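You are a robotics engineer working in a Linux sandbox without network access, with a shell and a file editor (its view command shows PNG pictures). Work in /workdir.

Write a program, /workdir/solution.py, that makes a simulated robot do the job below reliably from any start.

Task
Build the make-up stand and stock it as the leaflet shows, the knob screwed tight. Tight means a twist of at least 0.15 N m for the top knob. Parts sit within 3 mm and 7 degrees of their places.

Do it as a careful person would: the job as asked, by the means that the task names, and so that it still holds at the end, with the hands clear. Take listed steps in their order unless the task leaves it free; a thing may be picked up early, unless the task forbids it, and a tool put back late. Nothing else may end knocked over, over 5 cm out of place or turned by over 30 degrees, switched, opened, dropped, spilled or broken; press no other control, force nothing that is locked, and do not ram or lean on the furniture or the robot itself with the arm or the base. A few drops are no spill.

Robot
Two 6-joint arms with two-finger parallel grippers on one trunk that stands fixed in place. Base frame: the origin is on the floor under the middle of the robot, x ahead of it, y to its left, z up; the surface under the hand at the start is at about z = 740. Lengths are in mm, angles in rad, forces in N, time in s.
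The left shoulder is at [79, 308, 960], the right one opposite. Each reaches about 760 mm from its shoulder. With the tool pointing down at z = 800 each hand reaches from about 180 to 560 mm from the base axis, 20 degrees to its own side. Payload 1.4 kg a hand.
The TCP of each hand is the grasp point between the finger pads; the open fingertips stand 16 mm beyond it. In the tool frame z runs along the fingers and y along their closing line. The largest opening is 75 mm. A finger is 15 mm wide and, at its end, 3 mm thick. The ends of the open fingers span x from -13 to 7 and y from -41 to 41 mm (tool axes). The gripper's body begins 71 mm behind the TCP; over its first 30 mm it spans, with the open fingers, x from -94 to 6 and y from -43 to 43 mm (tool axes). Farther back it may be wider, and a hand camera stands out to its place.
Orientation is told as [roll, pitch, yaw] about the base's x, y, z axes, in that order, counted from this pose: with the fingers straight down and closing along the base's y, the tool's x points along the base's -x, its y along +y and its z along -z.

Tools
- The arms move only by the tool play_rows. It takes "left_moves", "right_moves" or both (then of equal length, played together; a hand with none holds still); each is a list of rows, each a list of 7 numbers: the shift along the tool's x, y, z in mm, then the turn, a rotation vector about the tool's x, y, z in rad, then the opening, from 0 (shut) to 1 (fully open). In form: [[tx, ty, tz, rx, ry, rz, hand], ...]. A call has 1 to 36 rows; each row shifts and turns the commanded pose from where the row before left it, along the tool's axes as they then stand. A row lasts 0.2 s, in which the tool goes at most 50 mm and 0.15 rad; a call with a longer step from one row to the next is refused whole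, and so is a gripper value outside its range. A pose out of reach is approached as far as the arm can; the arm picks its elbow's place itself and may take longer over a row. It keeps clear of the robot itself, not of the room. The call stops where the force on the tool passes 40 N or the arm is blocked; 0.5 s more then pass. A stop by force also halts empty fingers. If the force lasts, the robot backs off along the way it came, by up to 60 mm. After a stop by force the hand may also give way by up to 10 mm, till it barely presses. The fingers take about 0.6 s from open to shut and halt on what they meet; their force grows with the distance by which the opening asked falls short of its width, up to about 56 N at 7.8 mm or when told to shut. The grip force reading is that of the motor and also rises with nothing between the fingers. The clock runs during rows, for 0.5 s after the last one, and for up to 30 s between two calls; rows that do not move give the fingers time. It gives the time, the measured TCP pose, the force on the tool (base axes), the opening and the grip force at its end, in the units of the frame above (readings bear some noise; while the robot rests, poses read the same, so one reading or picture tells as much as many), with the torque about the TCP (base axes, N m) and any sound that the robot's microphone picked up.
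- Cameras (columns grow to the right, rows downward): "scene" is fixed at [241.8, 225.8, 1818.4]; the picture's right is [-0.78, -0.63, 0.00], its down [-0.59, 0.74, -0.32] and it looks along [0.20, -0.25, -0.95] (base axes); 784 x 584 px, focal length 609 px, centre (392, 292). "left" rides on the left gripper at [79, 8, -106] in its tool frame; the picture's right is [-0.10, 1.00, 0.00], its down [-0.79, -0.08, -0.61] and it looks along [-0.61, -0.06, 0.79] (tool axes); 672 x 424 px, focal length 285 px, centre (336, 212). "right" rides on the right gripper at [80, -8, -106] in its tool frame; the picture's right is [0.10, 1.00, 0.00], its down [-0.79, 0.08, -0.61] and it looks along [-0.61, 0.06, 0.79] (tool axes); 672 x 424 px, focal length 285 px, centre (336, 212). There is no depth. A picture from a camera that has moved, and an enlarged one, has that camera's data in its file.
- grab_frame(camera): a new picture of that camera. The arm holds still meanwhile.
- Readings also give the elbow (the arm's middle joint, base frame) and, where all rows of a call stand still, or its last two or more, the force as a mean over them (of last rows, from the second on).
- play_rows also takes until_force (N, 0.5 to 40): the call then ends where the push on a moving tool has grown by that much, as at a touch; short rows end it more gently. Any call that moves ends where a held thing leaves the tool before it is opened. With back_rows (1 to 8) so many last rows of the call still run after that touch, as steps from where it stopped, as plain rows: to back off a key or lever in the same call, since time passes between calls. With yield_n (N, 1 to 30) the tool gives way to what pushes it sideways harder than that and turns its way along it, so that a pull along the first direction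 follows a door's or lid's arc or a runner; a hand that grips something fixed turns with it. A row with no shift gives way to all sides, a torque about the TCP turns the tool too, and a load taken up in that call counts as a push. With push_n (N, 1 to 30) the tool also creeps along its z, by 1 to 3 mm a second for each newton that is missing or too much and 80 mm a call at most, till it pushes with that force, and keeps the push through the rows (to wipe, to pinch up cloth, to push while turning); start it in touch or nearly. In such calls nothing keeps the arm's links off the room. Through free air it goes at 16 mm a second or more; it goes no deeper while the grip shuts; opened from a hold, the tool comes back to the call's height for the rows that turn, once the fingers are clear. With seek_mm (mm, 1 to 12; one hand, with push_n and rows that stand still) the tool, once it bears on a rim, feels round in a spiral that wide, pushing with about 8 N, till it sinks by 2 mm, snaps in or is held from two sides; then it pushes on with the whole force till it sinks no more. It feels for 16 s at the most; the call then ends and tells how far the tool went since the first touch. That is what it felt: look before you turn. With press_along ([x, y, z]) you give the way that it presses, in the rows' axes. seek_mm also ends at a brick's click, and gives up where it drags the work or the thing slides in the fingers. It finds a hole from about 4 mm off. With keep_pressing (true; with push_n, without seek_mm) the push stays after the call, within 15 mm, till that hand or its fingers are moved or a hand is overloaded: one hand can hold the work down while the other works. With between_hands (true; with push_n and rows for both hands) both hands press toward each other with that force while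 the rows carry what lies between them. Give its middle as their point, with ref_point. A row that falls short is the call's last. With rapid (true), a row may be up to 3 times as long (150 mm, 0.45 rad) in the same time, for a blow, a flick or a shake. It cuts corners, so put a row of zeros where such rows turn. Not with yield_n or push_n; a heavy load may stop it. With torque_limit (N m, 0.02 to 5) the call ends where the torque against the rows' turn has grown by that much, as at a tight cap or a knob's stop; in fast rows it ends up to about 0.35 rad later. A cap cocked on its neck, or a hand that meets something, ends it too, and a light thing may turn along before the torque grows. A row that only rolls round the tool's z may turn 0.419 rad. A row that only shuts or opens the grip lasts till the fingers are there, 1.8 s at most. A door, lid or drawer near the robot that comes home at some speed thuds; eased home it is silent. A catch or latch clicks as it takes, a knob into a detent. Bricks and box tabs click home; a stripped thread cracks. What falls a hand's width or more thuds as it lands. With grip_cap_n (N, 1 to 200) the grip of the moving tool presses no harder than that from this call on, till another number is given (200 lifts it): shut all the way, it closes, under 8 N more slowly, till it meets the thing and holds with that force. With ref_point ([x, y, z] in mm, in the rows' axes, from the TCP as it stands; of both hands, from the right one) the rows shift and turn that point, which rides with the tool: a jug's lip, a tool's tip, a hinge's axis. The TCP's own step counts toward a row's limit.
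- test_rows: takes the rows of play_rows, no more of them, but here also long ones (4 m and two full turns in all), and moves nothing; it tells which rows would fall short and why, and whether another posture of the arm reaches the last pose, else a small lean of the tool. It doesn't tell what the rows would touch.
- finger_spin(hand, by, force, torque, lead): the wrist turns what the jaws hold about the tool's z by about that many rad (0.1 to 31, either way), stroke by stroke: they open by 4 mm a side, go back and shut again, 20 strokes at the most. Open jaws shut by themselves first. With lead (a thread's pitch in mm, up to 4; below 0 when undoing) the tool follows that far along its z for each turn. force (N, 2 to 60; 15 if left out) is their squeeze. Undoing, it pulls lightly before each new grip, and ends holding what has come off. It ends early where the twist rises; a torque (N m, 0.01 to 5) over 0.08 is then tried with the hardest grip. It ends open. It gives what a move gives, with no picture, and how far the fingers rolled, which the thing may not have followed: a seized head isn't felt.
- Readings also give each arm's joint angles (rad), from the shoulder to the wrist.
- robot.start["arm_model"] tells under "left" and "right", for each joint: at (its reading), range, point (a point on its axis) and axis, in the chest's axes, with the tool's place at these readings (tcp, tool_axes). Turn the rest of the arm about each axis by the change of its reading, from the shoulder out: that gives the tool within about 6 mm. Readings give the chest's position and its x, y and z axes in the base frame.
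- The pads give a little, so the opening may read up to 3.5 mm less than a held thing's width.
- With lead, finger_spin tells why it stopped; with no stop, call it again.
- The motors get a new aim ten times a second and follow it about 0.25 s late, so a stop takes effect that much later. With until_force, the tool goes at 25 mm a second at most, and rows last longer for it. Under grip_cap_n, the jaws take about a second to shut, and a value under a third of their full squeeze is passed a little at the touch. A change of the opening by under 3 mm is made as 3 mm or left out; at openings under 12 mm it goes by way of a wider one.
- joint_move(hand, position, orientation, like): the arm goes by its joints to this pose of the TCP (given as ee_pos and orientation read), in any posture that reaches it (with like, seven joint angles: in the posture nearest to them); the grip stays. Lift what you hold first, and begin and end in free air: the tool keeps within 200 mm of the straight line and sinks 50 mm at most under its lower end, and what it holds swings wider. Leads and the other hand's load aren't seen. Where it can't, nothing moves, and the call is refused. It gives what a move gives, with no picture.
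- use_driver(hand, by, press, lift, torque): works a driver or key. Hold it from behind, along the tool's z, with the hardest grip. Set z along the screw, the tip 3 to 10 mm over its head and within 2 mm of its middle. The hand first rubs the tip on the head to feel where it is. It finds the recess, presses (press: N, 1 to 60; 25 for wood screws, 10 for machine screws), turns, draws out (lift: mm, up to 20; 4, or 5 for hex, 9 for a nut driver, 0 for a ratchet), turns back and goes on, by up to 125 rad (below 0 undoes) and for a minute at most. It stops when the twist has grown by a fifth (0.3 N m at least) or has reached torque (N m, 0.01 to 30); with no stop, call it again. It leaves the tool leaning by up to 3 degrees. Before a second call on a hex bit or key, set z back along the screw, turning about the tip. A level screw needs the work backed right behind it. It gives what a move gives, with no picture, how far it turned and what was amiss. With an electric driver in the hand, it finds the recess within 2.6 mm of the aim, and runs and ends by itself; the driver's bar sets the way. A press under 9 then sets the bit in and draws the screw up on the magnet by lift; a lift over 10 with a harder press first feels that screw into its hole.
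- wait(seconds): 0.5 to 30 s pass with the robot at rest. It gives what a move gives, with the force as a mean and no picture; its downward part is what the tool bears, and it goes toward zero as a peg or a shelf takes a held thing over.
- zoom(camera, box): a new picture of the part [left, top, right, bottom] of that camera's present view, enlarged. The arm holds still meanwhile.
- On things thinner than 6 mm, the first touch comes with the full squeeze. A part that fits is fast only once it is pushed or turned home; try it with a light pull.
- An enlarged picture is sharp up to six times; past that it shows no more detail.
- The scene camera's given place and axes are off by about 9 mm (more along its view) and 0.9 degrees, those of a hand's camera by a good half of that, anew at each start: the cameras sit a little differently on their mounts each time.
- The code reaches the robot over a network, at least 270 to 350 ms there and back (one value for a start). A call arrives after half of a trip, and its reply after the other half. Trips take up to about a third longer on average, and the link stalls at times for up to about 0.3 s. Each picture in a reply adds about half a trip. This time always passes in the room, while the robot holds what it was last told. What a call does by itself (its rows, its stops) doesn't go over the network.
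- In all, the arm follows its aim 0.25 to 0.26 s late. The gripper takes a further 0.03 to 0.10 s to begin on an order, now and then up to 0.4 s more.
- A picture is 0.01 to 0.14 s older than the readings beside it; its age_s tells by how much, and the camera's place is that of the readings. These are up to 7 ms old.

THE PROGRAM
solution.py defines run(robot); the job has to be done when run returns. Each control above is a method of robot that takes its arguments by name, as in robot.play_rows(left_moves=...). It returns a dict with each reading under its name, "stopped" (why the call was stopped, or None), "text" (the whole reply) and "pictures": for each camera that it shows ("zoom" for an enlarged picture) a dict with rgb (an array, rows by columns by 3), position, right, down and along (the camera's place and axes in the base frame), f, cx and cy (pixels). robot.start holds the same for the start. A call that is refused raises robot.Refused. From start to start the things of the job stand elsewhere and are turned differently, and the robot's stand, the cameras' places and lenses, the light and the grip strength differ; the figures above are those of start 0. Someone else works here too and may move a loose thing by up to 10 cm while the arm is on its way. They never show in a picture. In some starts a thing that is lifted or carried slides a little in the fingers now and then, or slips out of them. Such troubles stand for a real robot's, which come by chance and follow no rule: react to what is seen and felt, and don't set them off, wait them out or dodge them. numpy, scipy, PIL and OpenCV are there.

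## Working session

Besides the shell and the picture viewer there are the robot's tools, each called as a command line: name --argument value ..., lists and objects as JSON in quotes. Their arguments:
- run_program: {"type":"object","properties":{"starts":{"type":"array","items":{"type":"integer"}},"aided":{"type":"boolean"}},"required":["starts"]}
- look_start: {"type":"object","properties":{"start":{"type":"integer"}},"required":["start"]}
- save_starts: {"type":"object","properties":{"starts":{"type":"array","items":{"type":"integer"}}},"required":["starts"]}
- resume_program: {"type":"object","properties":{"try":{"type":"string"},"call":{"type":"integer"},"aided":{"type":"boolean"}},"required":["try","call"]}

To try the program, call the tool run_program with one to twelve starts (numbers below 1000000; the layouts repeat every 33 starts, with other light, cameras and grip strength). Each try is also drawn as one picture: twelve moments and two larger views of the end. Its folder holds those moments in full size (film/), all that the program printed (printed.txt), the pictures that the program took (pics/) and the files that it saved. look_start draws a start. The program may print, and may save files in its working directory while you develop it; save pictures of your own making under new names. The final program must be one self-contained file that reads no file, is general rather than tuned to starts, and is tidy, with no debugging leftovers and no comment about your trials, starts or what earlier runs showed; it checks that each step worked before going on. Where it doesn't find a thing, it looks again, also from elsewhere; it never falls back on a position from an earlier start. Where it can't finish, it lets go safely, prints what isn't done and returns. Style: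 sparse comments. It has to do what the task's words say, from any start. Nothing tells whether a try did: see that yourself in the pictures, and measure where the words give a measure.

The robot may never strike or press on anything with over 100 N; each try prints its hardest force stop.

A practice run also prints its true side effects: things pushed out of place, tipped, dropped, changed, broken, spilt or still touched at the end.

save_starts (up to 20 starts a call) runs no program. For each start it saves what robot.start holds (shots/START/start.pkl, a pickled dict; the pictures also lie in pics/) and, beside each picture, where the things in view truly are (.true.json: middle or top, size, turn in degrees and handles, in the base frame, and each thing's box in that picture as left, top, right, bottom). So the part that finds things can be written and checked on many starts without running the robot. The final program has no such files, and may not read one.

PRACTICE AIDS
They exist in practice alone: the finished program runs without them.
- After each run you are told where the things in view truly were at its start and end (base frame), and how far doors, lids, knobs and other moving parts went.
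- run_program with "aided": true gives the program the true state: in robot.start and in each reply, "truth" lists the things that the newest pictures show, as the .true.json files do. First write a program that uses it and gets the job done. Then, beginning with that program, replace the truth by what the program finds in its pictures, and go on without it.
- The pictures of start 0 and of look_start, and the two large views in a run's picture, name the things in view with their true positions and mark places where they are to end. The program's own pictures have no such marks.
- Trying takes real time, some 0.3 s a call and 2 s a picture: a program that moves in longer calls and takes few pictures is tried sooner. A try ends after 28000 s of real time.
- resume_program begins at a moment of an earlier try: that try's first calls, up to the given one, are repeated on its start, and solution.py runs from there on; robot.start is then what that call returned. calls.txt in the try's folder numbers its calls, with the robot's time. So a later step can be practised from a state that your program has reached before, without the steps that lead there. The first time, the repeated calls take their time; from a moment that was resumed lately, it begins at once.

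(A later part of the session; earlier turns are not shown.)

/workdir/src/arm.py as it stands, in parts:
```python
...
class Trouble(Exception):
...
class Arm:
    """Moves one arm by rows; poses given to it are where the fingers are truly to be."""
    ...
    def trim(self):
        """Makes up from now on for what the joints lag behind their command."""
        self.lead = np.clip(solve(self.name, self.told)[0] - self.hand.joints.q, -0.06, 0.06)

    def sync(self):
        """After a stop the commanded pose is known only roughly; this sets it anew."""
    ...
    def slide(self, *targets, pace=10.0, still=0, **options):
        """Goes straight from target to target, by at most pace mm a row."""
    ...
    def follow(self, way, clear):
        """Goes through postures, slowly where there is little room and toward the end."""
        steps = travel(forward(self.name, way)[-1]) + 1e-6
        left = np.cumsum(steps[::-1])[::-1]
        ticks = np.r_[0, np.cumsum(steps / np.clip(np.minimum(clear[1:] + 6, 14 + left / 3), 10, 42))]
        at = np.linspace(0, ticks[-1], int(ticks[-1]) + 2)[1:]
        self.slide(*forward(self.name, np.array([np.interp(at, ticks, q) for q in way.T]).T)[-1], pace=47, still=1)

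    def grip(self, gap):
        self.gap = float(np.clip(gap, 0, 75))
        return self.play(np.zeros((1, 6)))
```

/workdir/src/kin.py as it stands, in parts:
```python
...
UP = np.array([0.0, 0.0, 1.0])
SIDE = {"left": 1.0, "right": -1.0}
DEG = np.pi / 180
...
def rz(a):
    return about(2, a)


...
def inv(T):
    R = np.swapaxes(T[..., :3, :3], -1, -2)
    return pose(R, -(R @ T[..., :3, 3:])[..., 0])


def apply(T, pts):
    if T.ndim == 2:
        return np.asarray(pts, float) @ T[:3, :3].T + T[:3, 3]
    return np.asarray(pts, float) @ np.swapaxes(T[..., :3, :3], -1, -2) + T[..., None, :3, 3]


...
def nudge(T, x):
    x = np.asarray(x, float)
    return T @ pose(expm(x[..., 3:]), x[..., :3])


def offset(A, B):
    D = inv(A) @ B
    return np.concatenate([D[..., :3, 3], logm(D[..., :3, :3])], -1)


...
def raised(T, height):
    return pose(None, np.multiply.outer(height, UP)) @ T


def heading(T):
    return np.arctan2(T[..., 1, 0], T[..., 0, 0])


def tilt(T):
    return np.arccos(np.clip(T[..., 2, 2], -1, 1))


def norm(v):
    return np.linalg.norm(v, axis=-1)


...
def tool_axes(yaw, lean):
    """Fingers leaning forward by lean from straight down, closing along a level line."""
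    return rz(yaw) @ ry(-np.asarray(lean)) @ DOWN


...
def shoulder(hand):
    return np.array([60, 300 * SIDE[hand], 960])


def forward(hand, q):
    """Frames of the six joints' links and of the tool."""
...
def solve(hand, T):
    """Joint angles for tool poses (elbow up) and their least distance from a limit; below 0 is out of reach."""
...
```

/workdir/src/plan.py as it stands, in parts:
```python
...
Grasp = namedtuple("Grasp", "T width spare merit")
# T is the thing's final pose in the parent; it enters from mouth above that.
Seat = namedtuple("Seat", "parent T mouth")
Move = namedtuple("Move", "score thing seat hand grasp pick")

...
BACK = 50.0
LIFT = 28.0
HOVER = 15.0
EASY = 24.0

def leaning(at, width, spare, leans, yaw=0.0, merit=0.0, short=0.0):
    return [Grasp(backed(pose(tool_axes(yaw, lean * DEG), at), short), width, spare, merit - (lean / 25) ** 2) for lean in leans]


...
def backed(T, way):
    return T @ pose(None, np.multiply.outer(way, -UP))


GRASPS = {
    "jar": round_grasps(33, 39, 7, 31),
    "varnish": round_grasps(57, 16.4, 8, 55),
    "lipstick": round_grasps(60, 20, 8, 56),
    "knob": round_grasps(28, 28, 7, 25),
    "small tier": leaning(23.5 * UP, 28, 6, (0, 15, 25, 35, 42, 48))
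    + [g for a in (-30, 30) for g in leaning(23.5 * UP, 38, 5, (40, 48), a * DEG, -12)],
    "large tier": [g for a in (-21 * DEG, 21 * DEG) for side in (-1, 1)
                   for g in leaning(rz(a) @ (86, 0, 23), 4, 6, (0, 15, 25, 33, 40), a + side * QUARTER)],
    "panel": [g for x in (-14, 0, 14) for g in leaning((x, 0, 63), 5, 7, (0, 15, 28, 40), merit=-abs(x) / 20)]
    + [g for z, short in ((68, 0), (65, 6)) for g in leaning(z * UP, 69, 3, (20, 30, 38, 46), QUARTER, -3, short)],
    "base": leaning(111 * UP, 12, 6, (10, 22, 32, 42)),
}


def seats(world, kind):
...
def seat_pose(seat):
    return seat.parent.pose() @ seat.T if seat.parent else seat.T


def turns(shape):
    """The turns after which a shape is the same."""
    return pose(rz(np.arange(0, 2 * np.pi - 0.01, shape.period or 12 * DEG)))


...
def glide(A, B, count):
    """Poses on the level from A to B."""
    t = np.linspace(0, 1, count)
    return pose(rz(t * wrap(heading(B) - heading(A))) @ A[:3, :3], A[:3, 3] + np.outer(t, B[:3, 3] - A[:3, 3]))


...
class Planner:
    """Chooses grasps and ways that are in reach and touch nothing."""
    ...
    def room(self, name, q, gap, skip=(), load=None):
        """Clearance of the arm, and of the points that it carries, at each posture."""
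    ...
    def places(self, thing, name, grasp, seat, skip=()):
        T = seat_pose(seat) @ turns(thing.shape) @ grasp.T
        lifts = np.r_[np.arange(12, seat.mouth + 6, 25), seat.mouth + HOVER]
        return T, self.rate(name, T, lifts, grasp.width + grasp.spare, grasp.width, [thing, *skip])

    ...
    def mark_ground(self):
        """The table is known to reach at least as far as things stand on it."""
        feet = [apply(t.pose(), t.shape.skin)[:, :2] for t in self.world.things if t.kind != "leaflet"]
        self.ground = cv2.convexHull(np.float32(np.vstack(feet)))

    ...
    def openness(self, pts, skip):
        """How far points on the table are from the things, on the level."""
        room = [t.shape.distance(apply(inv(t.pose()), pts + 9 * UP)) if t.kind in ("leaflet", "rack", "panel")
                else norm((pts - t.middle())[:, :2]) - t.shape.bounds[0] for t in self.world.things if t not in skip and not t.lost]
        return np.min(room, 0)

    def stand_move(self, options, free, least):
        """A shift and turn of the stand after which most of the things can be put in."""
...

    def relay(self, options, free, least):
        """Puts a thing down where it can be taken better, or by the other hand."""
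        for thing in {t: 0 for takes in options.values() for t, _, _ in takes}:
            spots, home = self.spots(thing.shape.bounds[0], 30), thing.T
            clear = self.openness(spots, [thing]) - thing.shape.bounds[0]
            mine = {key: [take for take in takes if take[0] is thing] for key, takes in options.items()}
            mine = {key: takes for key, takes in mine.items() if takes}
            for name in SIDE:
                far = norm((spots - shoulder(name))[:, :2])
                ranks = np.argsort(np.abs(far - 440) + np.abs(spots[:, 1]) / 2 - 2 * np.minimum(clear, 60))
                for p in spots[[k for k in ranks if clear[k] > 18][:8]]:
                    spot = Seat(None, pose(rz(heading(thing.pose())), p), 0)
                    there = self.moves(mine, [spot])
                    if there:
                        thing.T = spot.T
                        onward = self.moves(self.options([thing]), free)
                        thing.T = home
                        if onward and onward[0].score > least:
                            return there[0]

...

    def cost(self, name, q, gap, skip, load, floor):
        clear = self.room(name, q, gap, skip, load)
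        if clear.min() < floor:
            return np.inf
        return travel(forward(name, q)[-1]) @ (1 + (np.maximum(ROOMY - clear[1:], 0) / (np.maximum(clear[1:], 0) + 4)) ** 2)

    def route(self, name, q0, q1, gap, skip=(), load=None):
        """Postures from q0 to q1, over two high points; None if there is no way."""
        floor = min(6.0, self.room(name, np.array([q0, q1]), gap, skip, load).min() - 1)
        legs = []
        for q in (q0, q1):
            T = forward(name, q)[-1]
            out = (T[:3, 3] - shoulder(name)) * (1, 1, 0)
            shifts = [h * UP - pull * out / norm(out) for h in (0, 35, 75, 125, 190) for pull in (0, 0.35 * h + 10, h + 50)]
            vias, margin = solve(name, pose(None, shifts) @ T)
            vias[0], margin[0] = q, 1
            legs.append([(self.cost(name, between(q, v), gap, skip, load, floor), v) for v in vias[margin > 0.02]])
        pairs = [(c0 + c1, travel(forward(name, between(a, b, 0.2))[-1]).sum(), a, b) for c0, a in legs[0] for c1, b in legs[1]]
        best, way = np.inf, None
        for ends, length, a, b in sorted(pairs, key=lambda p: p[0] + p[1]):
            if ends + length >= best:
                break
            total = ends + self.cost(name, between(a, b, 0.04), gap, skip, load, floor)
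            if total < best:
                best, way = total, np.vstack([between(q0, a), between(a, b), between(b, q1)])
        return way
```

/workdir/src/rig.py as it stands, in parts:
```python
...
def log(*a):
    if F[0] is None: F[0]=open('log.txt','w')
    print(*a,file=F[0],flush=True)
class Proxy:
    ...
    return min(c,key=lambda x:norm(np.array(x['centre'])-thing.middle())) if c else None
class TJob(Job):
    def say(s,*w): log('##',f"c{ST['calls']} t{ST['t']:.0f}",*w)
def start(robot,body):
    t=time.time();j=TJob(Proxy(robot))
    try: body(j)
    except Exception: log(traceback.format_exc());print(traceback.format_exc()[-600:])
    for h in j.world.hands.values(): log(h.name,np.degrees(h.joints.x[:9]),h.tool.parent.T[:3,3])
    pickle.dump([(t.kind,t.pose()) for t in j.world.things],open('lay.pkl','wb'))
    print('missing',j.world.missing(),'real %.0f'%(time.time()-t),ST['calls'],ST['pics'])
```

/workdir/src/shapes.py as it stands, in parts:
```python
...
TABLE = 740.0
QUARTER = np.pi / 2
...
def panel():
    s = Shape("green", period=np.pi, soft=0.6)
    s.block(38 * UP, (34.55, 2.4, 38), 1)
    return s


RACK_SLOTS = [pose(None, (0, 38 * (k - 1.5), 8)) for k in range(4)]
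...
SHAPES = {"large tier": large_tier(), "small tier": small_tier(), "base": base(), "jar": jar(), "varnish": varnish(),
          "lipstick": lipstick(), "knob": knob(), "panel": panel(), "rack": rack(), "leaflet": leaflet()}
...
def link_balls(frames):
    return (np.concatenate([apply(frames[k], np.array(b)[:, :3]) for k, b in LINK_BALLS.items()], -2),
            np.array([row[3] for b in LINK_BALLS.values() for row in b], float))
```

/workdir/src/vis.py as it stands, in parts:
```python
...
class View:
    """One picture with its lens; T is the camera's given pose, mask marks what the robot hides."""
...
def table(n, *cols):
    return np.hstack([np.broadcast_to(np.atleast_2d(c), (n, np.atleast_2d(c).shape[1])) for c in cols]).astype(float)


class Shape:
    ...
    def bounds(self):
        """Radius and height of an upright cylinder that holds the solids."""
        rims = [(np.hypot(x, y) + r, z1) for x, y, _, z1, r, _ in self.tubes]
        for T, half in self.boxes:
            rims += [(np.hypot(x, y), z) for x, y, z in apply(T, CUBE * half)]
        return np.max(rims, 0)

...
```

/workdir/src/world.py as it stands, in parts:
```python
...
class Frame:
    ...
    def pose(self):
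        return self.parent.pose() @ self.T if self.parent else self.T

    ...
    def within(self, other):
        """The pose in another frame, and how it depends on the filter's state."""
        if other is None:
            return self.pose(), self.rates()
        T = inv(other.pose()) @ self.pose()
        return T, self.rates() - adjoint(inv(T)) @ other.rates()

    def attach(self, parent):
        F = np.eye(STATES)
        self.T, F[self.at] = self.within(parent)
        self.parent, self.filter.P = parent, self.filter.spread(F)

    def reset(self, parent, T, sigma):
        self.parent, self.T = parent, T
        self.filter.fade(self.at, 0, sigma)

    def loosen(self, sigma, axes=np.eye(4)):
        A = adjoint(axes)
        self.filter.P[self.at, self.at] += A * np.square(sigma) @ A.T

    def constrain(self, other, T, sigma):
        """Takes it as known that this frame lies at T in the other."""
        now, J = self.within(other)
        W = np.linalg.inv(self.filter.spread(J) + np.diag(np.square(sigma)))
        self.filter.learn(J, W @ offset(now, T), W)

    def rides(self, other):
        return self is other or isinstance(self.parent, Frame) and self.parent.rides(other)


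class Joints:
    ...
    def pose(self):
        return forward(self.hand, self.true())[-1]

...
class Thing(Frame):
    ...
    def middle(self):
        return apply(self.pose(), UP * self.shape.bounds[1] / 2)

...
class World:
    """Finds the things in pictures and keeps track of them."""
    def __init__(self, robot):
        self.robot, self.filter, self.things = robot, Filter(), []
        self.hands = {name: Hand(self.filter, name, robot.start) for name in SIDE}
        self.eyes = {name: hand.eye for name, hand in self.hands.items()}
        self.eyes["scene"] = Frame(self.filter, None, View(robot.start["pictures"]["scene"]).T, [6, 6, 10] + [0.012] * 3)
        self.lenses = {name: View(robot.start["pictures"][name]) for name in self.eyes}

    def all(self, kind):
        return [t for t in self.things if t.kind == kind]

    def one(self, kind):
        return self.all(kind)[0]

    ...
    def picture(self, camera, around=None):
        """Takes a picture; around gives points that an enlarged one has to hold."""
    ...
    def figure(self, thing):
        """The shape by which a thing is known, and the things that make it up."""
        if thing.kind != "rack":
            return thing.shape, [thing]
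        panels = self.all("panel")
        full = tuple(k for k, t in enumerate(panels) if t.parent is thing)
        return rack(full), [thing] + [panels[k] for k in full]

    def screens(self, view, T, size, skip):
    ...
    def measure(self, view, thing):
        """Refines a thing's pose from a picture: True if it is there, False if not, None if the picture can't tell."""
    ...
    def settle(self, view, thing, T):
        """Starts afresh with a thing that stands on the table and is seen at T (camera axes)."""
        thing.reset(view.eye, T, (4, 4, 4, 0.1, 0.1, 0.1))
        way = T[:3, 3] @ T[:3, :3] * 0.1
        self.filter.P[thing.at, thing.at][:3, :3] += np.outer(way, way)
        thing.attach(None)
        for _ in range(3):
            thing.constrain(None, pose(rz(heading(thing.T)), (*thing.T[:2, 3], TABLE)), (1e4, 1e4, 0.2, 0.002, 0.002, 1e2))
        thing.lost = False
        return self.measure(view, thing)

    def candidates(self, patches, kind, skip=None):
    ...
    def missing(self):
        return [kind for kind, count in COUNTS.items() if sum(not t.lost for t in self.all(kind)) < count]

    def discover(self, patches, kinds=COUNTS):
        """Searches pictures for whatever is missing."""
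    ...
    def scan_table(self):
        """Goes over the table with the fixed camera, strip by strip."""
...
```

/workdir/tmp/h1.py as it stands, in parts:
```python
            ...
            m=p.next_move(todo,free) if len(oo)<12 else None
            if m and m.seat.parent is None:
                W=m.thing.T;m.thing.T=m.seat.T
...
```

View /workdir/tmp/a.png

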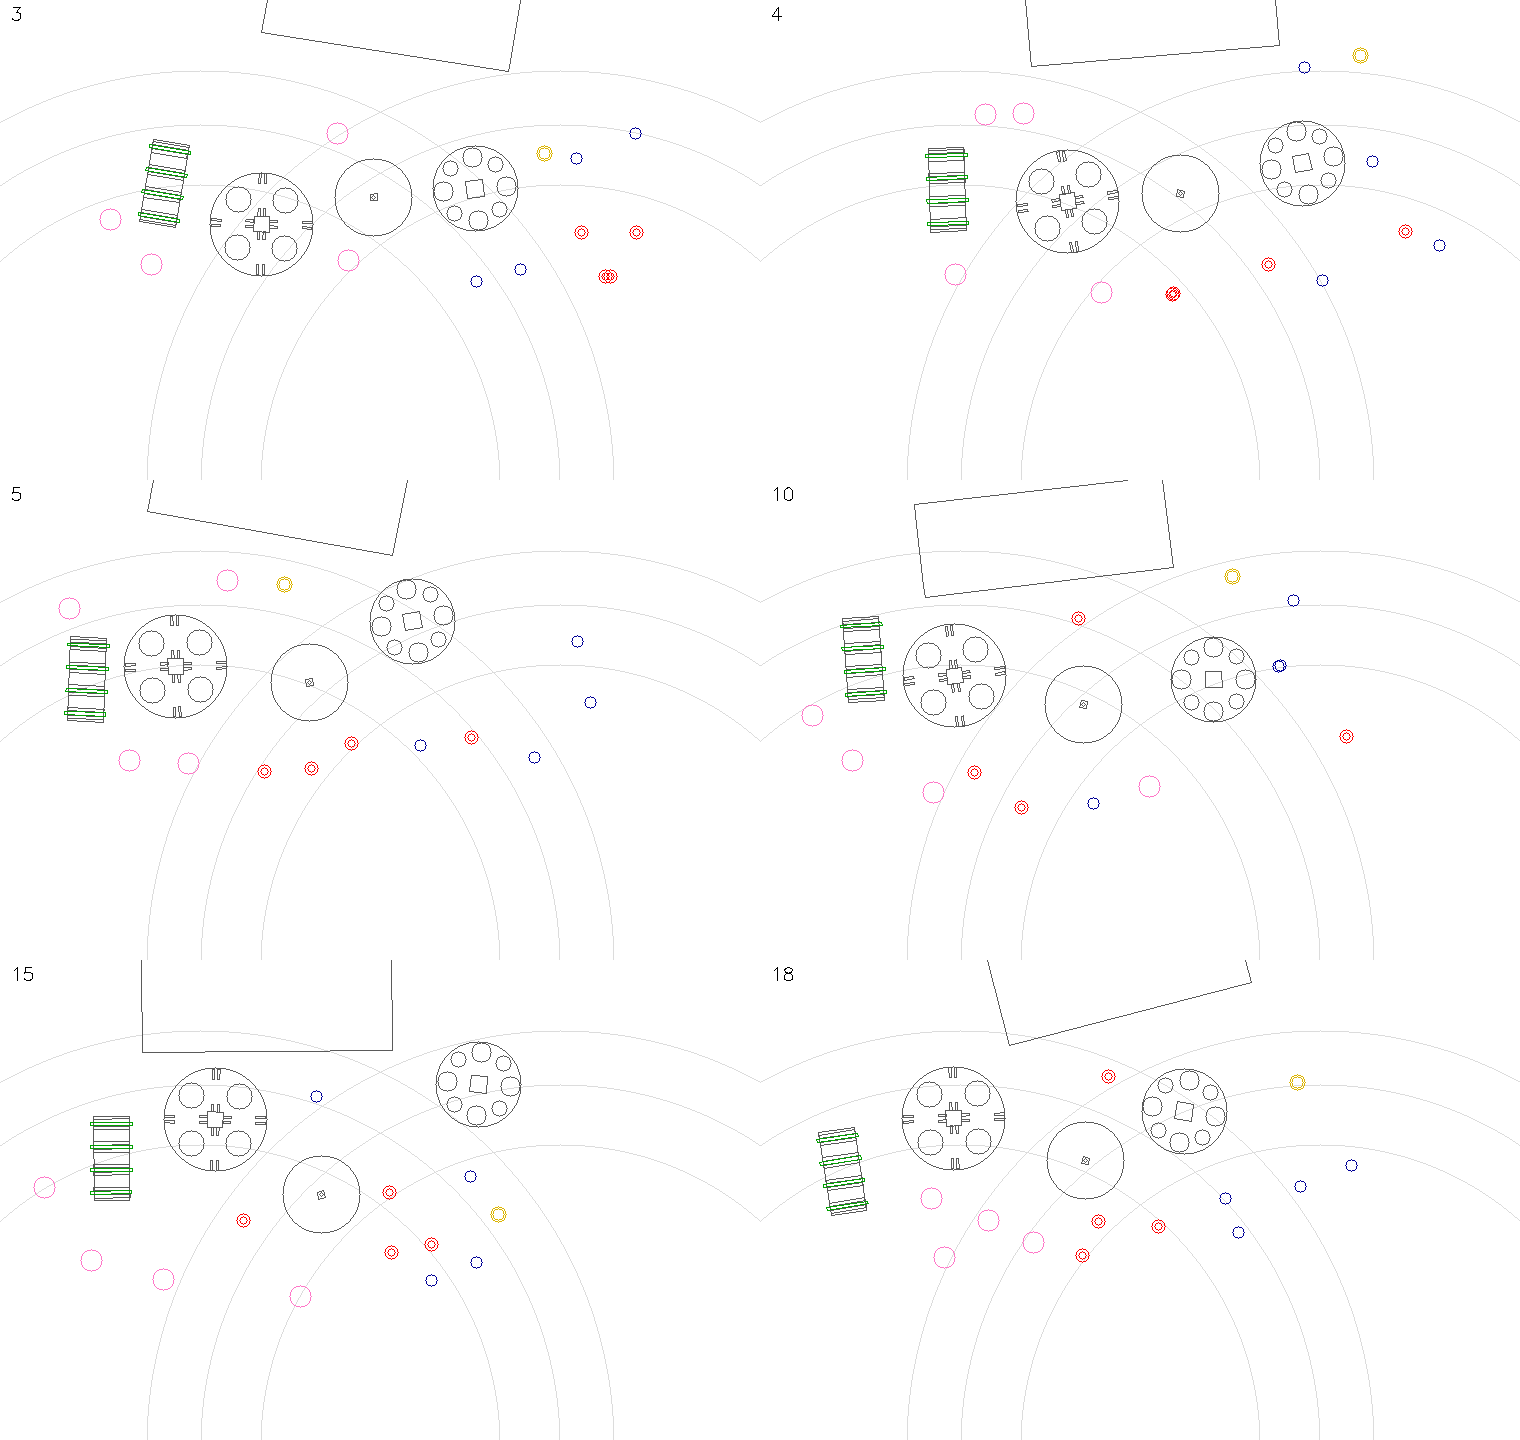

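```bash
cd /workdir/src
python - <<'E'
import re
s=open('plan.py').read()
s=s.replace('''    "panel": [g for x in (-14, 0, 14) for g in leaning((x, 0, 63), 5, 7, (0, 15, 28, 40), merit=-abs(x) / 20)]
    + [g for z, short in ((68, 0), (65, 6)) for g in leaning(z * UP, 69, 3, (20, 30, 38, 46), QUARTER, -3, short)],
    "base": leaning(111 * UP, 12, 6, (10, 22, 32, 42)),
}
''','''    "panel": [g for x in (-14, 0, 14) for g in leaning((x, 0, 63), 5, 7, (0, 15, 28, 40, 50), merit=-abs(x) / 20)]
    + leaning(66 * UP, 69, 3, (15, 25, 33, 40, 47), QUARTER),
    "base": leaning(111 * UP, 12, 6, (10, 22, 32, 42)),
}
''')
a=s.index('    def relay(');b=s.index('    def cost(')
s=s[:a]+'''    def stops(self, thing):
        """Free places where a thing can stand for a while."""
        if thing.kind == "panel":
            rack = self.world.one("rack")
            return [Seat(rack, slot, 14) for k, slot in enumerate(RACK_SLOTS) if k not in self.world.racked()]
        spots = self.spots(thing.shape.bounds[0], 30)
        clear = self.openness(spots, [thing]) - thing.shape.bounds[0]
        found = []
        for name in SIDE:
            far = norm((spots - shoulder(name))[:, :2])
            ranks = np.argsort(np.abs(far - 440) + np.abs(spots[:, 1]) / 2 - 2 * np.minimum(clear, 60))
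            found += [Seat(None, pose(rz(heading(thing.pose())), spots[k]), 0) for k in ranks[clear[ranks] > 18][:8]]
        return found

    def relay(self, options, rating, least):
        """Puts a thing down where the rating of its options is higher than least."""
        best = None
        for thing in {t: 0 for takes in options.values() for t, _, _ in takes}:
            mine = {key: [take for take in takes if take[0] is thing] for key, takes in options.items()}
            home = thing.parent, thing.T
            for stop in self.stops(thing):
                for there in self.moves({key: takes for key, takes in mine.items() if takes}, [stop]):
                    thing.parent, thing.T = stop.parent, stop.T
                    onward = rating(self.options([thing]))
                    thing.parent, thing.T = home
                    if onward > least:
                        best, least = there, onward + 1
            if best:
                return best

    def next_move(self, things, free):
        """The move to make next: into a seat if that is easy, else one that makes it so."""
        def seating(options):
            return max((m.score for m in self.moves(options, free)), default=-np.inf)

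        def by_faces(options):
            return max((takes[0][1] for (_, k), takes in options.items() if GRASPS["panel"][k].width < 60), default=-np.inf)

        options = self.options(things)
        moves = self.moves(options, free)
        easy = [m for m in moves if m.score > EASY]
        if easy:
            return min(easy, key=lambda m: m.score)
        best = max(moves, key=lambda m: m.score, default=None)
        least = best.score + 4 if best else -np.inf
        move = self.world.one("small tier").seat is None and self.stand_move(options, free, least)
        if things[0].kind == "panel":
            return move or best or self.relay(options, by_faces, by_faces(options) + 1)
        return move or self.relay(options, seating, least) or best

'''+s[b:]
open('plan.py','w').write(s)
s=open('world.py').read()
s=s.replace('''        panels = self.all("panel")
        full = tuple(k for k, t in enumerate(panels) if t.parent is thing)
        return rack(full), [thing] + [panels[k] for k in full]
''','''        return rack(self.racked()), [t for t in self.things if t.rides(thing)]

    def racked(self):
        """The slots of the rack that hold a panel."""
        return tuple(sorted(round(t.T[1, 3] / 38 + 1.5) for t in self.all("panel") if t.parent in self.all("rack")))
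''')
open('world.py','w').write(s)
s=open('../tmp/h1.py').read()
s=s.replace('''    return w
''','''    r=w.one('rack')
    for t in w.all('panel'): t.parent,t.T=r,inv(r.T)@t.T
    return w
''').replace("if m and m.seat.parent is None:","if m and not any(m.seat is f for f in free):")
open('../tmp/h1.py','w').write(s)
E
cd ../tmp; (K=2 OMP_NUM_THREADS=1 python h1.py 3 4 5 0 > o1.txt 2>&1 &  K=2 OMP_NUM_THREADS=1 python h1.py 10 15 18 2 > o2.txt 2>&1; wait); cat o1.txt o2.txt
```

```text
3 3s l25:34 | l28:32 l28:35 S[l[0. 0.]-90] l28:33 R[l33] S[l[0. 0.]-90] l28:35
4 3s r33:34 | l28:32 S[r[-33.  73.]45] l15:33 R[l25] l28:27 R[l25] S[l[0. 0.]90] l15:34
5 2s l25:35 | l50:29 l28:33 l28:33 l28:34
0 2s l15:35 | l50:26 l28:32 l28:32 l28:34
10 3s l15:35 | l28:34 l15:34 R[l33] l28:34 R[l25] l0:34
15 3s l15:35 | l28:34 l15:35 l15:36 R[l25] l28:34
18 3s l25:35 | l28:31 l28:32 l28:35 R[l25] l28:30
2 3s r40:34 | l40:30 l28:33 S[r[-19. 138.]0] l28:32 l28:33
```

```bash
cd /workdir/src; cat > job.py <<'E'
from arm import *

ORDER = ["large tier", "panel", "jar", "small tier", "knob", "varnish", "lipstick"]
STANDING = np.array([0.3, 0.3, 0.3, 0.004, 0.004, 0.004])
SLIP = np.array([0.8, 0.2, 0.8, 0.008, 0.03, 0.008])


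class Fitting:
    """Brings a held thing down into a seat, and watches both with the hand's camera."""

    def __init__(self, job, arm, thing, seat, goal):
        self.job, self.world, self.arm, self.thing, self.seat, self.goal = job, job.world, arm, thing, seat, goal

    def target(self):
        return self.seat.parent.pose() @ self.goal if self.seat.parent else self.goal

    def aim(self, height, x=0.0, y=0.0, turn=0.0):
        return self.target() @ pose(rz(turn), (x, y, height)) @ inv(self.thing.T)

    def miss(self):
        return offset(self.target(), self.thing.pose())

    def off_line(self):
        """Sideways miss and, where it matters, the turn, in mm."""
        x, shape = self.miss(), self.thing.shape
        return max(norm(x[:2]), abs(x[5]) * 35 if shape.period else 0, norm(x[3:5]) * 25)

    def look(self, whole=False):
        thing, parent = self.thing, self.seat.parent
        around = np.vstack([apply(thing.pose(), thing.shape.skin * 1.15), apply(self.target(), CUBE * (40, 40, 12))])
        view = self.world.picture(self.arm.name, None if whole else around)
        seen = self.world.look(view, None if whole else [thing] + ([parent] if parent else []))
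        self.job.say("look", thing in seen, parent in seen, self.miss()[:3], np.degrees(self.miss()[3:]))
        return seen

    def jostled(self):
        self.thing.loosen(SLIP, inv(self.thing.T))
        if self.seat.parent:
            self.seat.parent.root().loosen((0.6, 0.6, 0, 0, 0, 0.006))

    def line_up(self, top):
        """The joints stick, so each correction is made by coming down anew."""
        for tolerance in (0.7, 0.8, 1.0, 1.3, 1.8):
            self.arm.trim()
            self.arm.slide(self.aim(top + 13), self.aim(top + 4), pace=5, still=1)
            if self.off_line() < tolerance + 0.8:
                self.look()
                if self.off_line() < tolerance:
                    return

    def enter(self, top):
        depth = min(top, 6)
        for attempt in range(5):
            self.line_up(top)
            self.arm.slide(self.aim(top - depth - 1.5), pace=4, still=1)
            self.jostled()
            self.look()
            if self.miss()[2] < top - depth / 2:
                return
            self.job.say("blocked")
        raise Trouble("it does not go in")

    def lower(self):
        while self.miss()[2] > 12:
            before = self.miss()[2]
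            self.arm.trim()
            self.arm.slide(self.aim(max(before - 30, 6)), pace=6)
            self.jostled()
            self.look()
            if self.miss()[2] > before - 3:
                raise Trouble("it sticks")
        if self.miss()[2] > 1:
            self.arm.slide(self.aim(-1.5), pace=4, still=1)


class Job:
    def __init__(self, robot):
        self.world = World(robot)
        self.plan = Planner(self.world)
        self.arms = {name: Arm(self.world, name) for name in SIDE}
        self.rests = {name: self.resting_places(name) for name in SIDE}
        self.busy, self.seats = set(SIDE), {}

    def say(self, *words):
        pass

    def resting_places(self, name):
        """Poses beside the table, first those that hide least of it from the fixed camera."""
        eye, s = self.world.eyes["scene"].pose()[:3, 3], SIDE[name]
        rays = np.mgrid[300:760:50, -500:501:50, 770:771].reshape(3, -1).T - eye
        rays /= norm(rays)[:, None]

        def hidden(T):
            pts, radii = link_balls(forward(name, solve(name, T)[0]))
            along = rays @ (pts - eye).T
            return (((pts - eye) ** 2).sum(1) - along ** 2 < (radii + 10) ** 2).any(1).sum()

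        return sorted((pose(tool_axes(s * a, 0), shoulder(name) + rz(s * a) @ (r, 0, 30))
                       for r in (230, 280) for a in np.array([45, 65, 85, 105]) * DEG if r * np.sin(a) < 265), key=hidden)

    def held(self, arm):
        return [t for t in self.world.things if t.rides(arm.hand.tool)]

    def go(self, arm, T, gap=None, short=False):
        """Takes the hand through free air to T, with the other one out of the way."""
        for name in self.busy - {arm.name}:
            self.park(self.arms[name])
        self.busy.add(arm.name)
        self.fly(arm, T, gap, short)

    def fly(self, arm, T, gap=None, short=False):
        """With short, it stops before the way gets narrow."""
        arm.sync()
        held = self.held(arm)
        load = np.vstack([apply(t.within(arm.hand.tool)[0], t.shape.skin) for t in held]) if held else None
        widest = round(max(arm.hand.gap, gap or 0))
        goal, margin = solve(arm.name, T)
        way = self.plan.route(arm.name, solve(arm.name, arm.pose())[0], goal, widest, held, load) if margin > 0 else None
        if way is None:
            raise Trouble("no free way")
        clear = self.plan.room(arm.name, way, widest, held, load)
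        end = max(np.flatnonzero(clear > 14), default=0) + 1 if short else len(way)
        arm.lead = np.zeros(6)
        arm.gap = arm.gap if gap is None else float(np.clip(gap, 0, 75))
        if end > 1:
            arm.follow(way[:end], clear[:end])

    def park(self, arm):
        self.fly(arm, self.rests[arm.name][0])
        self.busy.discard(arm.name)

    def overlook(self, name, point, height):
        """Looks at a point with the hand's camera, from this far above it; gives the picture."""
        arm, out = self.arms[name], (point - shoulder(name)) * (1, 1, 0)
        for lean in np.array([15, 28, 40, 50]) * DEG:
            T = pose(tool_axes(np.arctan2(out[1], out[0]), lean))
            eye = point + height * (UP - np.tan(lean + 0.38) * out / norm(out))
            T[:3, 3] = eye - (T @ arm.hand.eye.T)[:3, 3]
            q, margin = solve(name, T)
            if margin > 0.1 and self.plan.room(name, q[None], 12)[0] > 35:
                self.go(arm, T, 12)
                return self.world.picture(name)

    def glance(self, arm, thing):
        return self.world.look(self.world.picture(arm.name, apply(thing.pose(), thing.shape.skin * 1.2) + np.resize(CUBE, (100, 3)) * 12), [thing])

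    def survey(self):
        """Finds the things; each arm then looks at some of them, which tells how it truly stands."""
        world = self.world
        for arm in self.arms.values():
            self.park(arm)
        world.scan_table()
        for name, kind in (("right", "small tier"), ("left", "large tier")):
            for kind, y, height in ((kind, 220 * SIDE[name], 300), ("base", 0, 190)):
                known = world.all(kind)
                view = self.overlook(name, known[0].middle() if known else np.array([520, y, TABLE]), height)
                if view:
                    world.look(view)
                    world.discover([(view, (230, -620), (830, 620))])
                    if kind == "base" and world.all(kind):
                        self.glance(self.arms[name], world.one(kind))
        self.plan.mark_ground()
        self.seats = {kind: seats(world, kind) for kind in ORDER}

    def take(self, move):
        world, arm, thing, grasp = self.world, self.arms[move.hand], move.thing, move.grasp
        hold = inv(thing.pose()) @ move.pick

        def aim(back):
            return backed(thing.pose() @ hold, back)

        self.go(arm, aim(BACK), grasp.width + 2 * grasp.spare)
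        seen = world.look(world.picture(arm.name))
        self.say("seen", thing in seen, offset(move.pick, aim(0))[:3])
        if norm(aim(0)[:3, 3] - move.pick[:3, 3]) > 15:
            raise Trouble("it stands elsewhere")
        arm.trim()
        arm.slide(aim(30), pace=8, still=1)
        self.glance(arm, thing)
        arm.trim()
        arm.slide(aim(0), pace=8, still=1)
        for _ in range(3):
            miss = offset(aim(0), arm.pose())
            self.say("at grasp", miss[:3], np.degrees(miss[3:]))
            if norm(miss * (0.8, 1.3, 0.8, 40, 20, 30 if thing.shape.period else 0)) < 2.4:
                break
            arm.trim()
            arm.slide(aim(11), aim(0), pace=6, still=1)
        before = offset(hold, inv(thing.pose()) @ arm.pose())
        arm.grip(0)
        self.say("gap", arm.hand.gap, "of", grasp.width)
        if not -4 < arm.hand.gap - grasp.width < 3:
            raise Trouble("the grip is amiss")
        thing.reset(arm.hand.tool, inv(nudge(hold, before * (1, 0, 1, 0, 1, 0))), np.zeros(6))
        thing.loosen((1.2, 0.5, 1.2, 0.02, 0.025, 0.02), inv(thing.T))
        thing.seat = None
        arm.slide(raised(arm.pose(), LIFT), pace=7)

    def put(self, move):
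        world, arm, thing, seat = self.world, self.arms[move.hand], move.thing, move.seat
        grasp = move.grasp._replace(T=inv(thing.T))
        score = self.plan.places(thing, arm.name, grasp, seat)[1]
        if score.max() == -np.inf:
            score = self.plan.places(thing, arm.name, move.grasp, seat)[1]
        fitting = Fitting(self, arm, thing, seat, seat.T @ turns(thing.shape)[score.argmax()])
        self.go(arm, fitting.aim(seat.mouth + HOVER), short=True)
        thing.loosen(SLIP, inv(thing.T))
        fitting.look(whole=True)
        if norm(fitting.miss()[:3] - (seat.mouth + HOVER) * UP) > 12:
            self.go(arm, fitting.aim(seat.mouth + HOVER))
        if seat.parent:
            for top in (seat.mouth, seat.mouth - 14) if "tier" in thing.kind else (seat.mouth,):
                fitting.enter(top)
        else:
            fitting.line_up(0)
        fitting.lower()
        self.let_go(arm, thing, seat, grasp)
        miss = fitting.miss()
        self.say("put", miss[:3], np.degrees(miss[3:]))
        if seat.parent and norm(miss[:3]) < 2.5 and norm(miss[3:5]) < 0.08:
            thing.seat = seat if seat in self.seats[thing.kind] else None

    def let_go(self, arm, thing, seat, grasp):
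        thing.attach(seat.parent)
        arm.grip(grasp.width + grasp.spare)
        arm.slide(backed(arm.pose(), BACK), pace=9)
        thing.loosen((1, 1, 1.2, 0.02, 0.02, 0.02))
        if seat.parent:
            thing.root().loosen((0.6, 0.6, 0, 0, 0, 0.006))
        else:
            self.world.ground(thing)
        self.world.look(self.world.picture(arm.name), [t for t in self.world.things if t.rides(thing.root())])

    def shift_stand(self, move):
        """Carries the stand by its post, just clear of the table."""
        arm, base = self.arms[move.hand], move.thing
        start = raised(base.pose(), TABLE - base.pose()[2, 3])
        steps = glide(pose(rz(heading(start)), start[:3, 3]), move.seat.T, 8) @ inv(base.T)
        arm.trim()
        arm.slide(*raised(steps, 12), pace=12, still=1)
        arm.trim()
        arm.slide(raised(steps[-1], -1), pace=4)
        arm.lead = np.zeros(6)
        arm.slide(arm.pose(), pace=5, still=1)
        self.let_go(arm, base, move.seat, move.grasp)

    def fill(self, kind):
        for _ in range(14):
            things = [t for t in self.world.all(kind) if t.seat is None]
            if not things:
                return
            self.mark()
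            free = [s for s in self.seats[kind] if all(t.seat is not s for t in self.world.things)]
            move = self.plan.next_move(things, free)
            if not move:
                raise Trouble("no move")
            self.say("MOVE", move.thing.kind, move.thing.pose()[:2, 3], move.hand, "lean %.0f" % np.degrees(np.pi - tilt(move.grasp.T)),
                     "score %.0f" % move.score, "to", seat_pose(move.seat)[:3, 3])
            self.take(move)
            (self.shift_stand if move.thing.kind == "base" else self.put)(move)

    def mark(self):
        pass
E
python - <<'E'
s=open('world.py').read()
s=s.replace('''    def rides(self, other):''','''    def root(self):
        return self.parent.root() if isinstance(self.parent, Thing) else self

    def rides(self, other):''')
s=s.replace('''        for _ in range(3):
            thing.constrain(None, pose(rz(heading(thing.T)), (*thing.T[:2, 3], TABLE)), (1e4, 1e4, 0.2, 0.002, 0.002, 1e2))
        thing.lost = False
        return self.measure(view, thing)
''','''        self.ground(thing)
        thing.lost = False
        return self.measure(view, thing)

    def ground(self, thing):
        for _ in range(3):
            thing.constrain(None, pose(rz(heading(thing.T)), (*thing.T[:2, 3], TABLE)), (1e4, 1e4, 0.2, 0.002, 0.002, 1e2))
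''')
open('world.py','w').write(s)
s=open('plan.py').read()
s=s.replace('''# T is the thing's final pose in the parent; it enters from mouth above that.
Seat = namedtuple("Seat", "parent T mouth")
''','')
s=s.replace('''def leaning(''','''class Seat:
    """T is a thing's final pose in the parent, or on the table; it enters from mouth above that."""

    def __init__(self, parent, T, mouth):
        self.parent, self.T, self.mouth = parent, T, mouth


def leaning(''',1)
open('plan.py','w').write(s)
s=open('rig.py').read()
a=s.index('class TJob')
s=s[:a]+'''class TJob(Job):
    def say(s,*w): log('##',f"c{ST['calls']} t{ST['t']:.0f}",*w)
    def mark(s):
        os.makedirs('ck',exist_ok=True);pickle.dump((s,dict(ST,pic=None)),open(f"ck/{ST['calls']}.pkl",'wb'));log('CHECKPOINT',ST['calls'],'real %.0f'%(time.time()-T0[0]))
T0=[time.time()]
def start(robot,body,resume=None):
    T0[0]=time.time();p=Proxy(robot)
    if resume:
        j,st=pickle.load(open('/workdir/runs/%s/ck/%d.pkl'%resume,'rb'));ST.update(st);j.world.robot=p
        for a in j.arms.values(): a.robot=p
        for t in j.world.things: t.shape=SHAPES[t.kind]
    else: j=TJob(p)
    try: body(j)
    except Exception: log(traceback.format_exc());print(traceback.format_exc()[-300:])
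    for h in j.world.hands.values(): log(h.name,np.degrees(h.joints.x[:9]),h.tool.parent.T[:3,3])
    pickle.dump([(t.kind,t.pose()) for t in j.world.things],open('lay.pkl','wb'))
    print('missing',j.world.missing(),'seated',sum(t.seat is not None for t in j.world.things),'real %.0f'%(time.time()-T0[0]),ST['calls'],ST['pics'])
'''
s=s.replace('''        self.lenses''','''        self.lenses''')
open('rig.py','w').write(s)
s=open('world.py').read()
s=s.replace('''        self.lenses = {name: View(robot.start["pictures"][name]) for name in self.eyes}''','''        self.lenses = {name: View(robot.start["pictures"][name]) for name in self.eyes}''')
open('world.py','w').write(s)
E
cat > ../solution.py <<'E'
import sys;sys.path.insert(0,'/workdir/src')
from rig import *
def body(j):
    j.survey()
    for k in ORDER[:2]: j.fill(k)
def run(robot): start(robot,body)
E
cd ../tmp; OMP_NUM_THREADS=1 timeout 500 python fake.py 0; tail -30 fk/log.txt | cut -c1-220; du -sh fk; df -h /workdir | tail -1
```

```text
tion.py", line 5, in body
    for k in ORDER[:2]: j.fill(k)
                        ~~~~~~^^^
  File "/workdir/src/job.py", line 259, in fill
    self.take(move)
    ~~~~~~~~~^^^^^^
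  File "/workdir/src/job.py", line 193, in take
    raise Trouble("the grip is amiss")
arm.Trouble: the grip is amiss

missing [] seated 0 real 49 27 13
  p11 left f765 bas:0.78/204/s3/d2.2
CHECKPOINT 20 real 48
## c20 t0 MOVE large tier [546.4 195.1] left lean 15 score 35 to [492.1  -3.9 752. ]
  c21 t0 play l n18 [482.2 257.1 801.2] F [-0.1 -0.4  0.3] gap 16.0 0.0   
  p12 left f285 lar:0.30/597/s1/d0.5 rac:0.91/58/s0/d0.5 sma:0.95/110/s0/d0.4 bas:0.82/199/s0/d0.5 pan:0.91/22/s0/d0.2 jar:0.86/97/s0/d0.7 jar:0.84/95/s0/d0.5 jar:0.77/96/s0/d0.4 var:0.87/68/s0/d0.3 lip:0.88/94/s0/d0.9
## c22 t0 seen False [ 0.2 -0.  -0. ]
  c23 t0 play l n7 [511.1 237.8 770.9] F [-0.1 -0.4  0.3] gap 16.0 0.0   
  p13 left f361 lar:0.31/601/s1/d0.6
  c25 t0 play l n5 [516.1 242.  740.6] F [-0.1 -0.4  0.3] gap 16.0 0.0   
## c25 t0 at grasp [ -6.3 -31.9  12.2] [ 0.3 -4.8 -0.8]
  c26 t0 play l n10 [491.8 263.7 751.9] F [-0.1 -0.4  0.3] gap 16.0 0.0   
## c26 t0 at grasp [-0. -0.  0.] [ 0. -0. -0.]
  c27 t0 play l n1 [491.8 263.7 751.9] F [-0.1 -0.4  0.3] gap 0.0 0.0   
## c27 t0 gap 0.0 of 4
Traceback (most recent call last):
  File "/workdir/src/rig.py", line 72, in start
    try: body(j)
         ~~~~^^^
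  File "/workdir/solution.py", line 5, in body
    for k in ORDER[:2]: j.fill(k)
                        ~~~~~~^^^
  File "/workdir/src/job.py", line 259, in fill
    self.take(move)
    ~~~~~~~~~^^^^^^
  File "/workdir/src/job.py", line 193, in take
    raise Trouble("the grip is amiss")
arm.Trouble: the grip is amiss

left [-0.9 -2.1  1.3 -2.4 -0.9 -1.  -0.1  0.1  0. ] [0.6 0.2 0.4]
right [-0.3  0.3 -0.4  0.9  1.8  2.3  0.  -0.  -0. ] [-0.1  0.3 -0.1]
44M	fk
/dev/vda        252G  2.1G   80G   3% /
```

run_program --starts '[0,6]'

```text
start 0: the program ran to its end; ended at 338 s after 187 calls; force stops 0; side effects: none; picture: runs/011_start0/film.png
truly, at the start (base frame, mm): large tier middle [543.0, 198.0, 750.0], turned 12.0 degrees; small tier middle [520.0, -185.0, 753.0], turned -90.0 degrees; divider panel middle [490.0, 382.0, 786.0], turned -97.0 degrees; night cream jar middle [361.0, 344.0, 759.0], turned -86.0 degrees; nail varnish bottle middle [347.0, 53.0, 774.0], turned 119.0 degrees; navy lipstick middle [416.0, -269.0, 776.0], turned -115.0 degrees; divider panel middle [528.0, 377.0, 786.0], turned -97.0 degrees; night cream jar middle [360.0, -74.0, 759.0], turned 33.0 degrees; nail varnish bottle middle [385.0, -196.0, 774.0], turned 22.0 degrees; navy lipstick middle [524.0, -332.0, 776.0], turned -1.0 degrees; divider panel middle [565.0, 372.0, 786.0], turned -97.0 degrees; night cream jar middle [361.0, 141.0, 759.0], turned -1.0 degrees; nail varnish bottle middle [624.0, -293.0, 774.0], turned 109.0 degrees; navy lipstick middle [396.0, -133.0, 776.0], turned -31.0 degrees; divider panel middle [603.0, 367.0, 786.0], turned -97.0 degrees; night cream jar middle [392.0, 230.0, 759.0], turned 29.0 degrees
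truly, at the end (base frame, mm): large tier middle [477.0, 46.0, 764.0], turned -88.0 degrees; small tier middle [520.0, -185.0, 753.0], turned -90.0 degrees; divider panel middle [479.0, -1.0, 796.0], turned 92.0 degrees; night cream jar middle [361.0, 344.0, 759.0], turned -86.0 degrees; nail varnish bottle middle [347.0, 53.0, 774.0], turned 119.0 degrees; navy lipstick middle [416.0, -269.0, 776.0], turned -115.0 degrees; divider panel middle [525.0, 47.0, 796.0], turned 2.0 degrees; night cream jar middle [360.0, -74.0, 759.0], turned 33.0 degrees; nail varnish bottle middle [385.0, -196.0, 774.0], turned 22.0 degrees; navy lipstick middle [524.0, -332.0, 776.0], turned -1.0 degrees; divider panel middle [476.0, 96.0, 796.0], turned 92.0 degrees; night cream jar middle [361.0, 141.0, 759.0], turned -1.0 degrees; nail varnish bottle middle [624.0, -293.0, 774.0], turned 109.0 degrees; navy lipstick middle [396.0, -133.0, 776.0], turned -31.0 degrees; divider panel middle [427.0, 45.0, 796.0], turned -178.0 degrees; night cream jar middle [392.0, 230.0, 759.0], turned 29.0 degrees
missing [] seated 5 real 604 187 67

start 6: the program ran to its end; ended at 158 s after 88 calls; force stops 1, the hardest at 45 N; side effects: mo low is still touched; picture: runs/011_start6/film.png
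truly, at the start (base frame, mm): large tier middle [470.0, 310.0, 750.0], turned -87.0 degrees; small tier middle [480.0, -85.0, 753.0], turned -79.0 degrees; divider panel middle [368.0, 451.0, 786.0], turned -68.0 degrees; night cream jar middle [304.0, 449.0, 759.0], turned -62.0 degrees; nail varnish bottle middle [573.0, 134.0, 774.0], turned 74.0 degrees; navy lipstick middle [550.0, 55.0, 776.0], turned -134.0 degrees; divider panel middle [404.0, 465.0, 786.0], turned -68.0 degrees; night cream jar middle [633.0, 479.0, 759.0], turned -90.0 degrees; nail varnish bottle middle [286.0, -201.0, 774.0], turned -147.0 degrees; navy lipstick middle [298.0, -253.0, 776.0], turned 112.0 degrees; divider panel middle [439.0, 480.0, 786.0], turned -68.0 degrees; night cream jar middle [289.0, 189.0, 759.0], turned 97.0 degrees; nail varnish bottle middle [313.0, -81.0, 774.0], turned -168.0 degrees; navy lipstick middle [431.0, -358.0, 776.0], turned 19.0 degrees; divider panel middle [474.0, 494.0, 786.0], turned -68.0 degrees; night cream jar middle [325.0, 24.0, 759.0], turned -63.0 degrees
truly, at the end (base frame, mm): large tier middle [435.0, 89.0, 861.0], turned -90.0 degrees; small tier middle [480.0, -85.0, 753.0], turned -79.0 degrees; divider panel middle [368.0, 451.0, 786.0], turned -68.0 degrees; night cream jar middle [304.0, 449.0, 759.0], turned -62.0 degrees; nail varnish bottle middle [573.0, 134.0, 774.0], turned 74.0 degrees; navy lipstick middle [550.0, 55.0, 776.0], turned -134.0 degrees; divider panel middle [404.0, 465.0, 786.0], turned -68.0 degrees; night cream jar middle [633.0, 479.0, 759.0], turned -90.0 degrees; nail varnish bottle middle [286.0, -201.0, 774.0], turned -147.0 degrees; navy lipstick middle [298.0, -253.0, 776.0], turned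 112.0 degrees; divider panel middle [439.0, 480.0, 786.0], turned -68.0 degrees; night cream jar middle [289.0, 189.0, 759.0], turned 97.0 degrees; nail varnish bottle middle [313.0, -81.0, 774.0], turned -168.0 degrees; navy lipstick middle [431.0, -358.0, 776.0], turned 19.0 degrees; divider panel middle [474.0, 494.0, 786.0], turned -68.0 degrees; night cream jar middle [325.0, 24.0, 759.0], turned -63.0 degrees
~^^^^^^^^^^^^^^^^^^^^^^^^^^^^^^^^^^^^^^^^^^
  File "/workdir/src/arm.py", line 52, in play
    raise Trouble(reply["stopped"])
arm.Trouble: stopped in row 3 (left hand): the force on the tool passed its limit at 45 N (the readings are from after the stop); the commanded pose is now the measured one

missing [] seated 0 real 308 88 40
```

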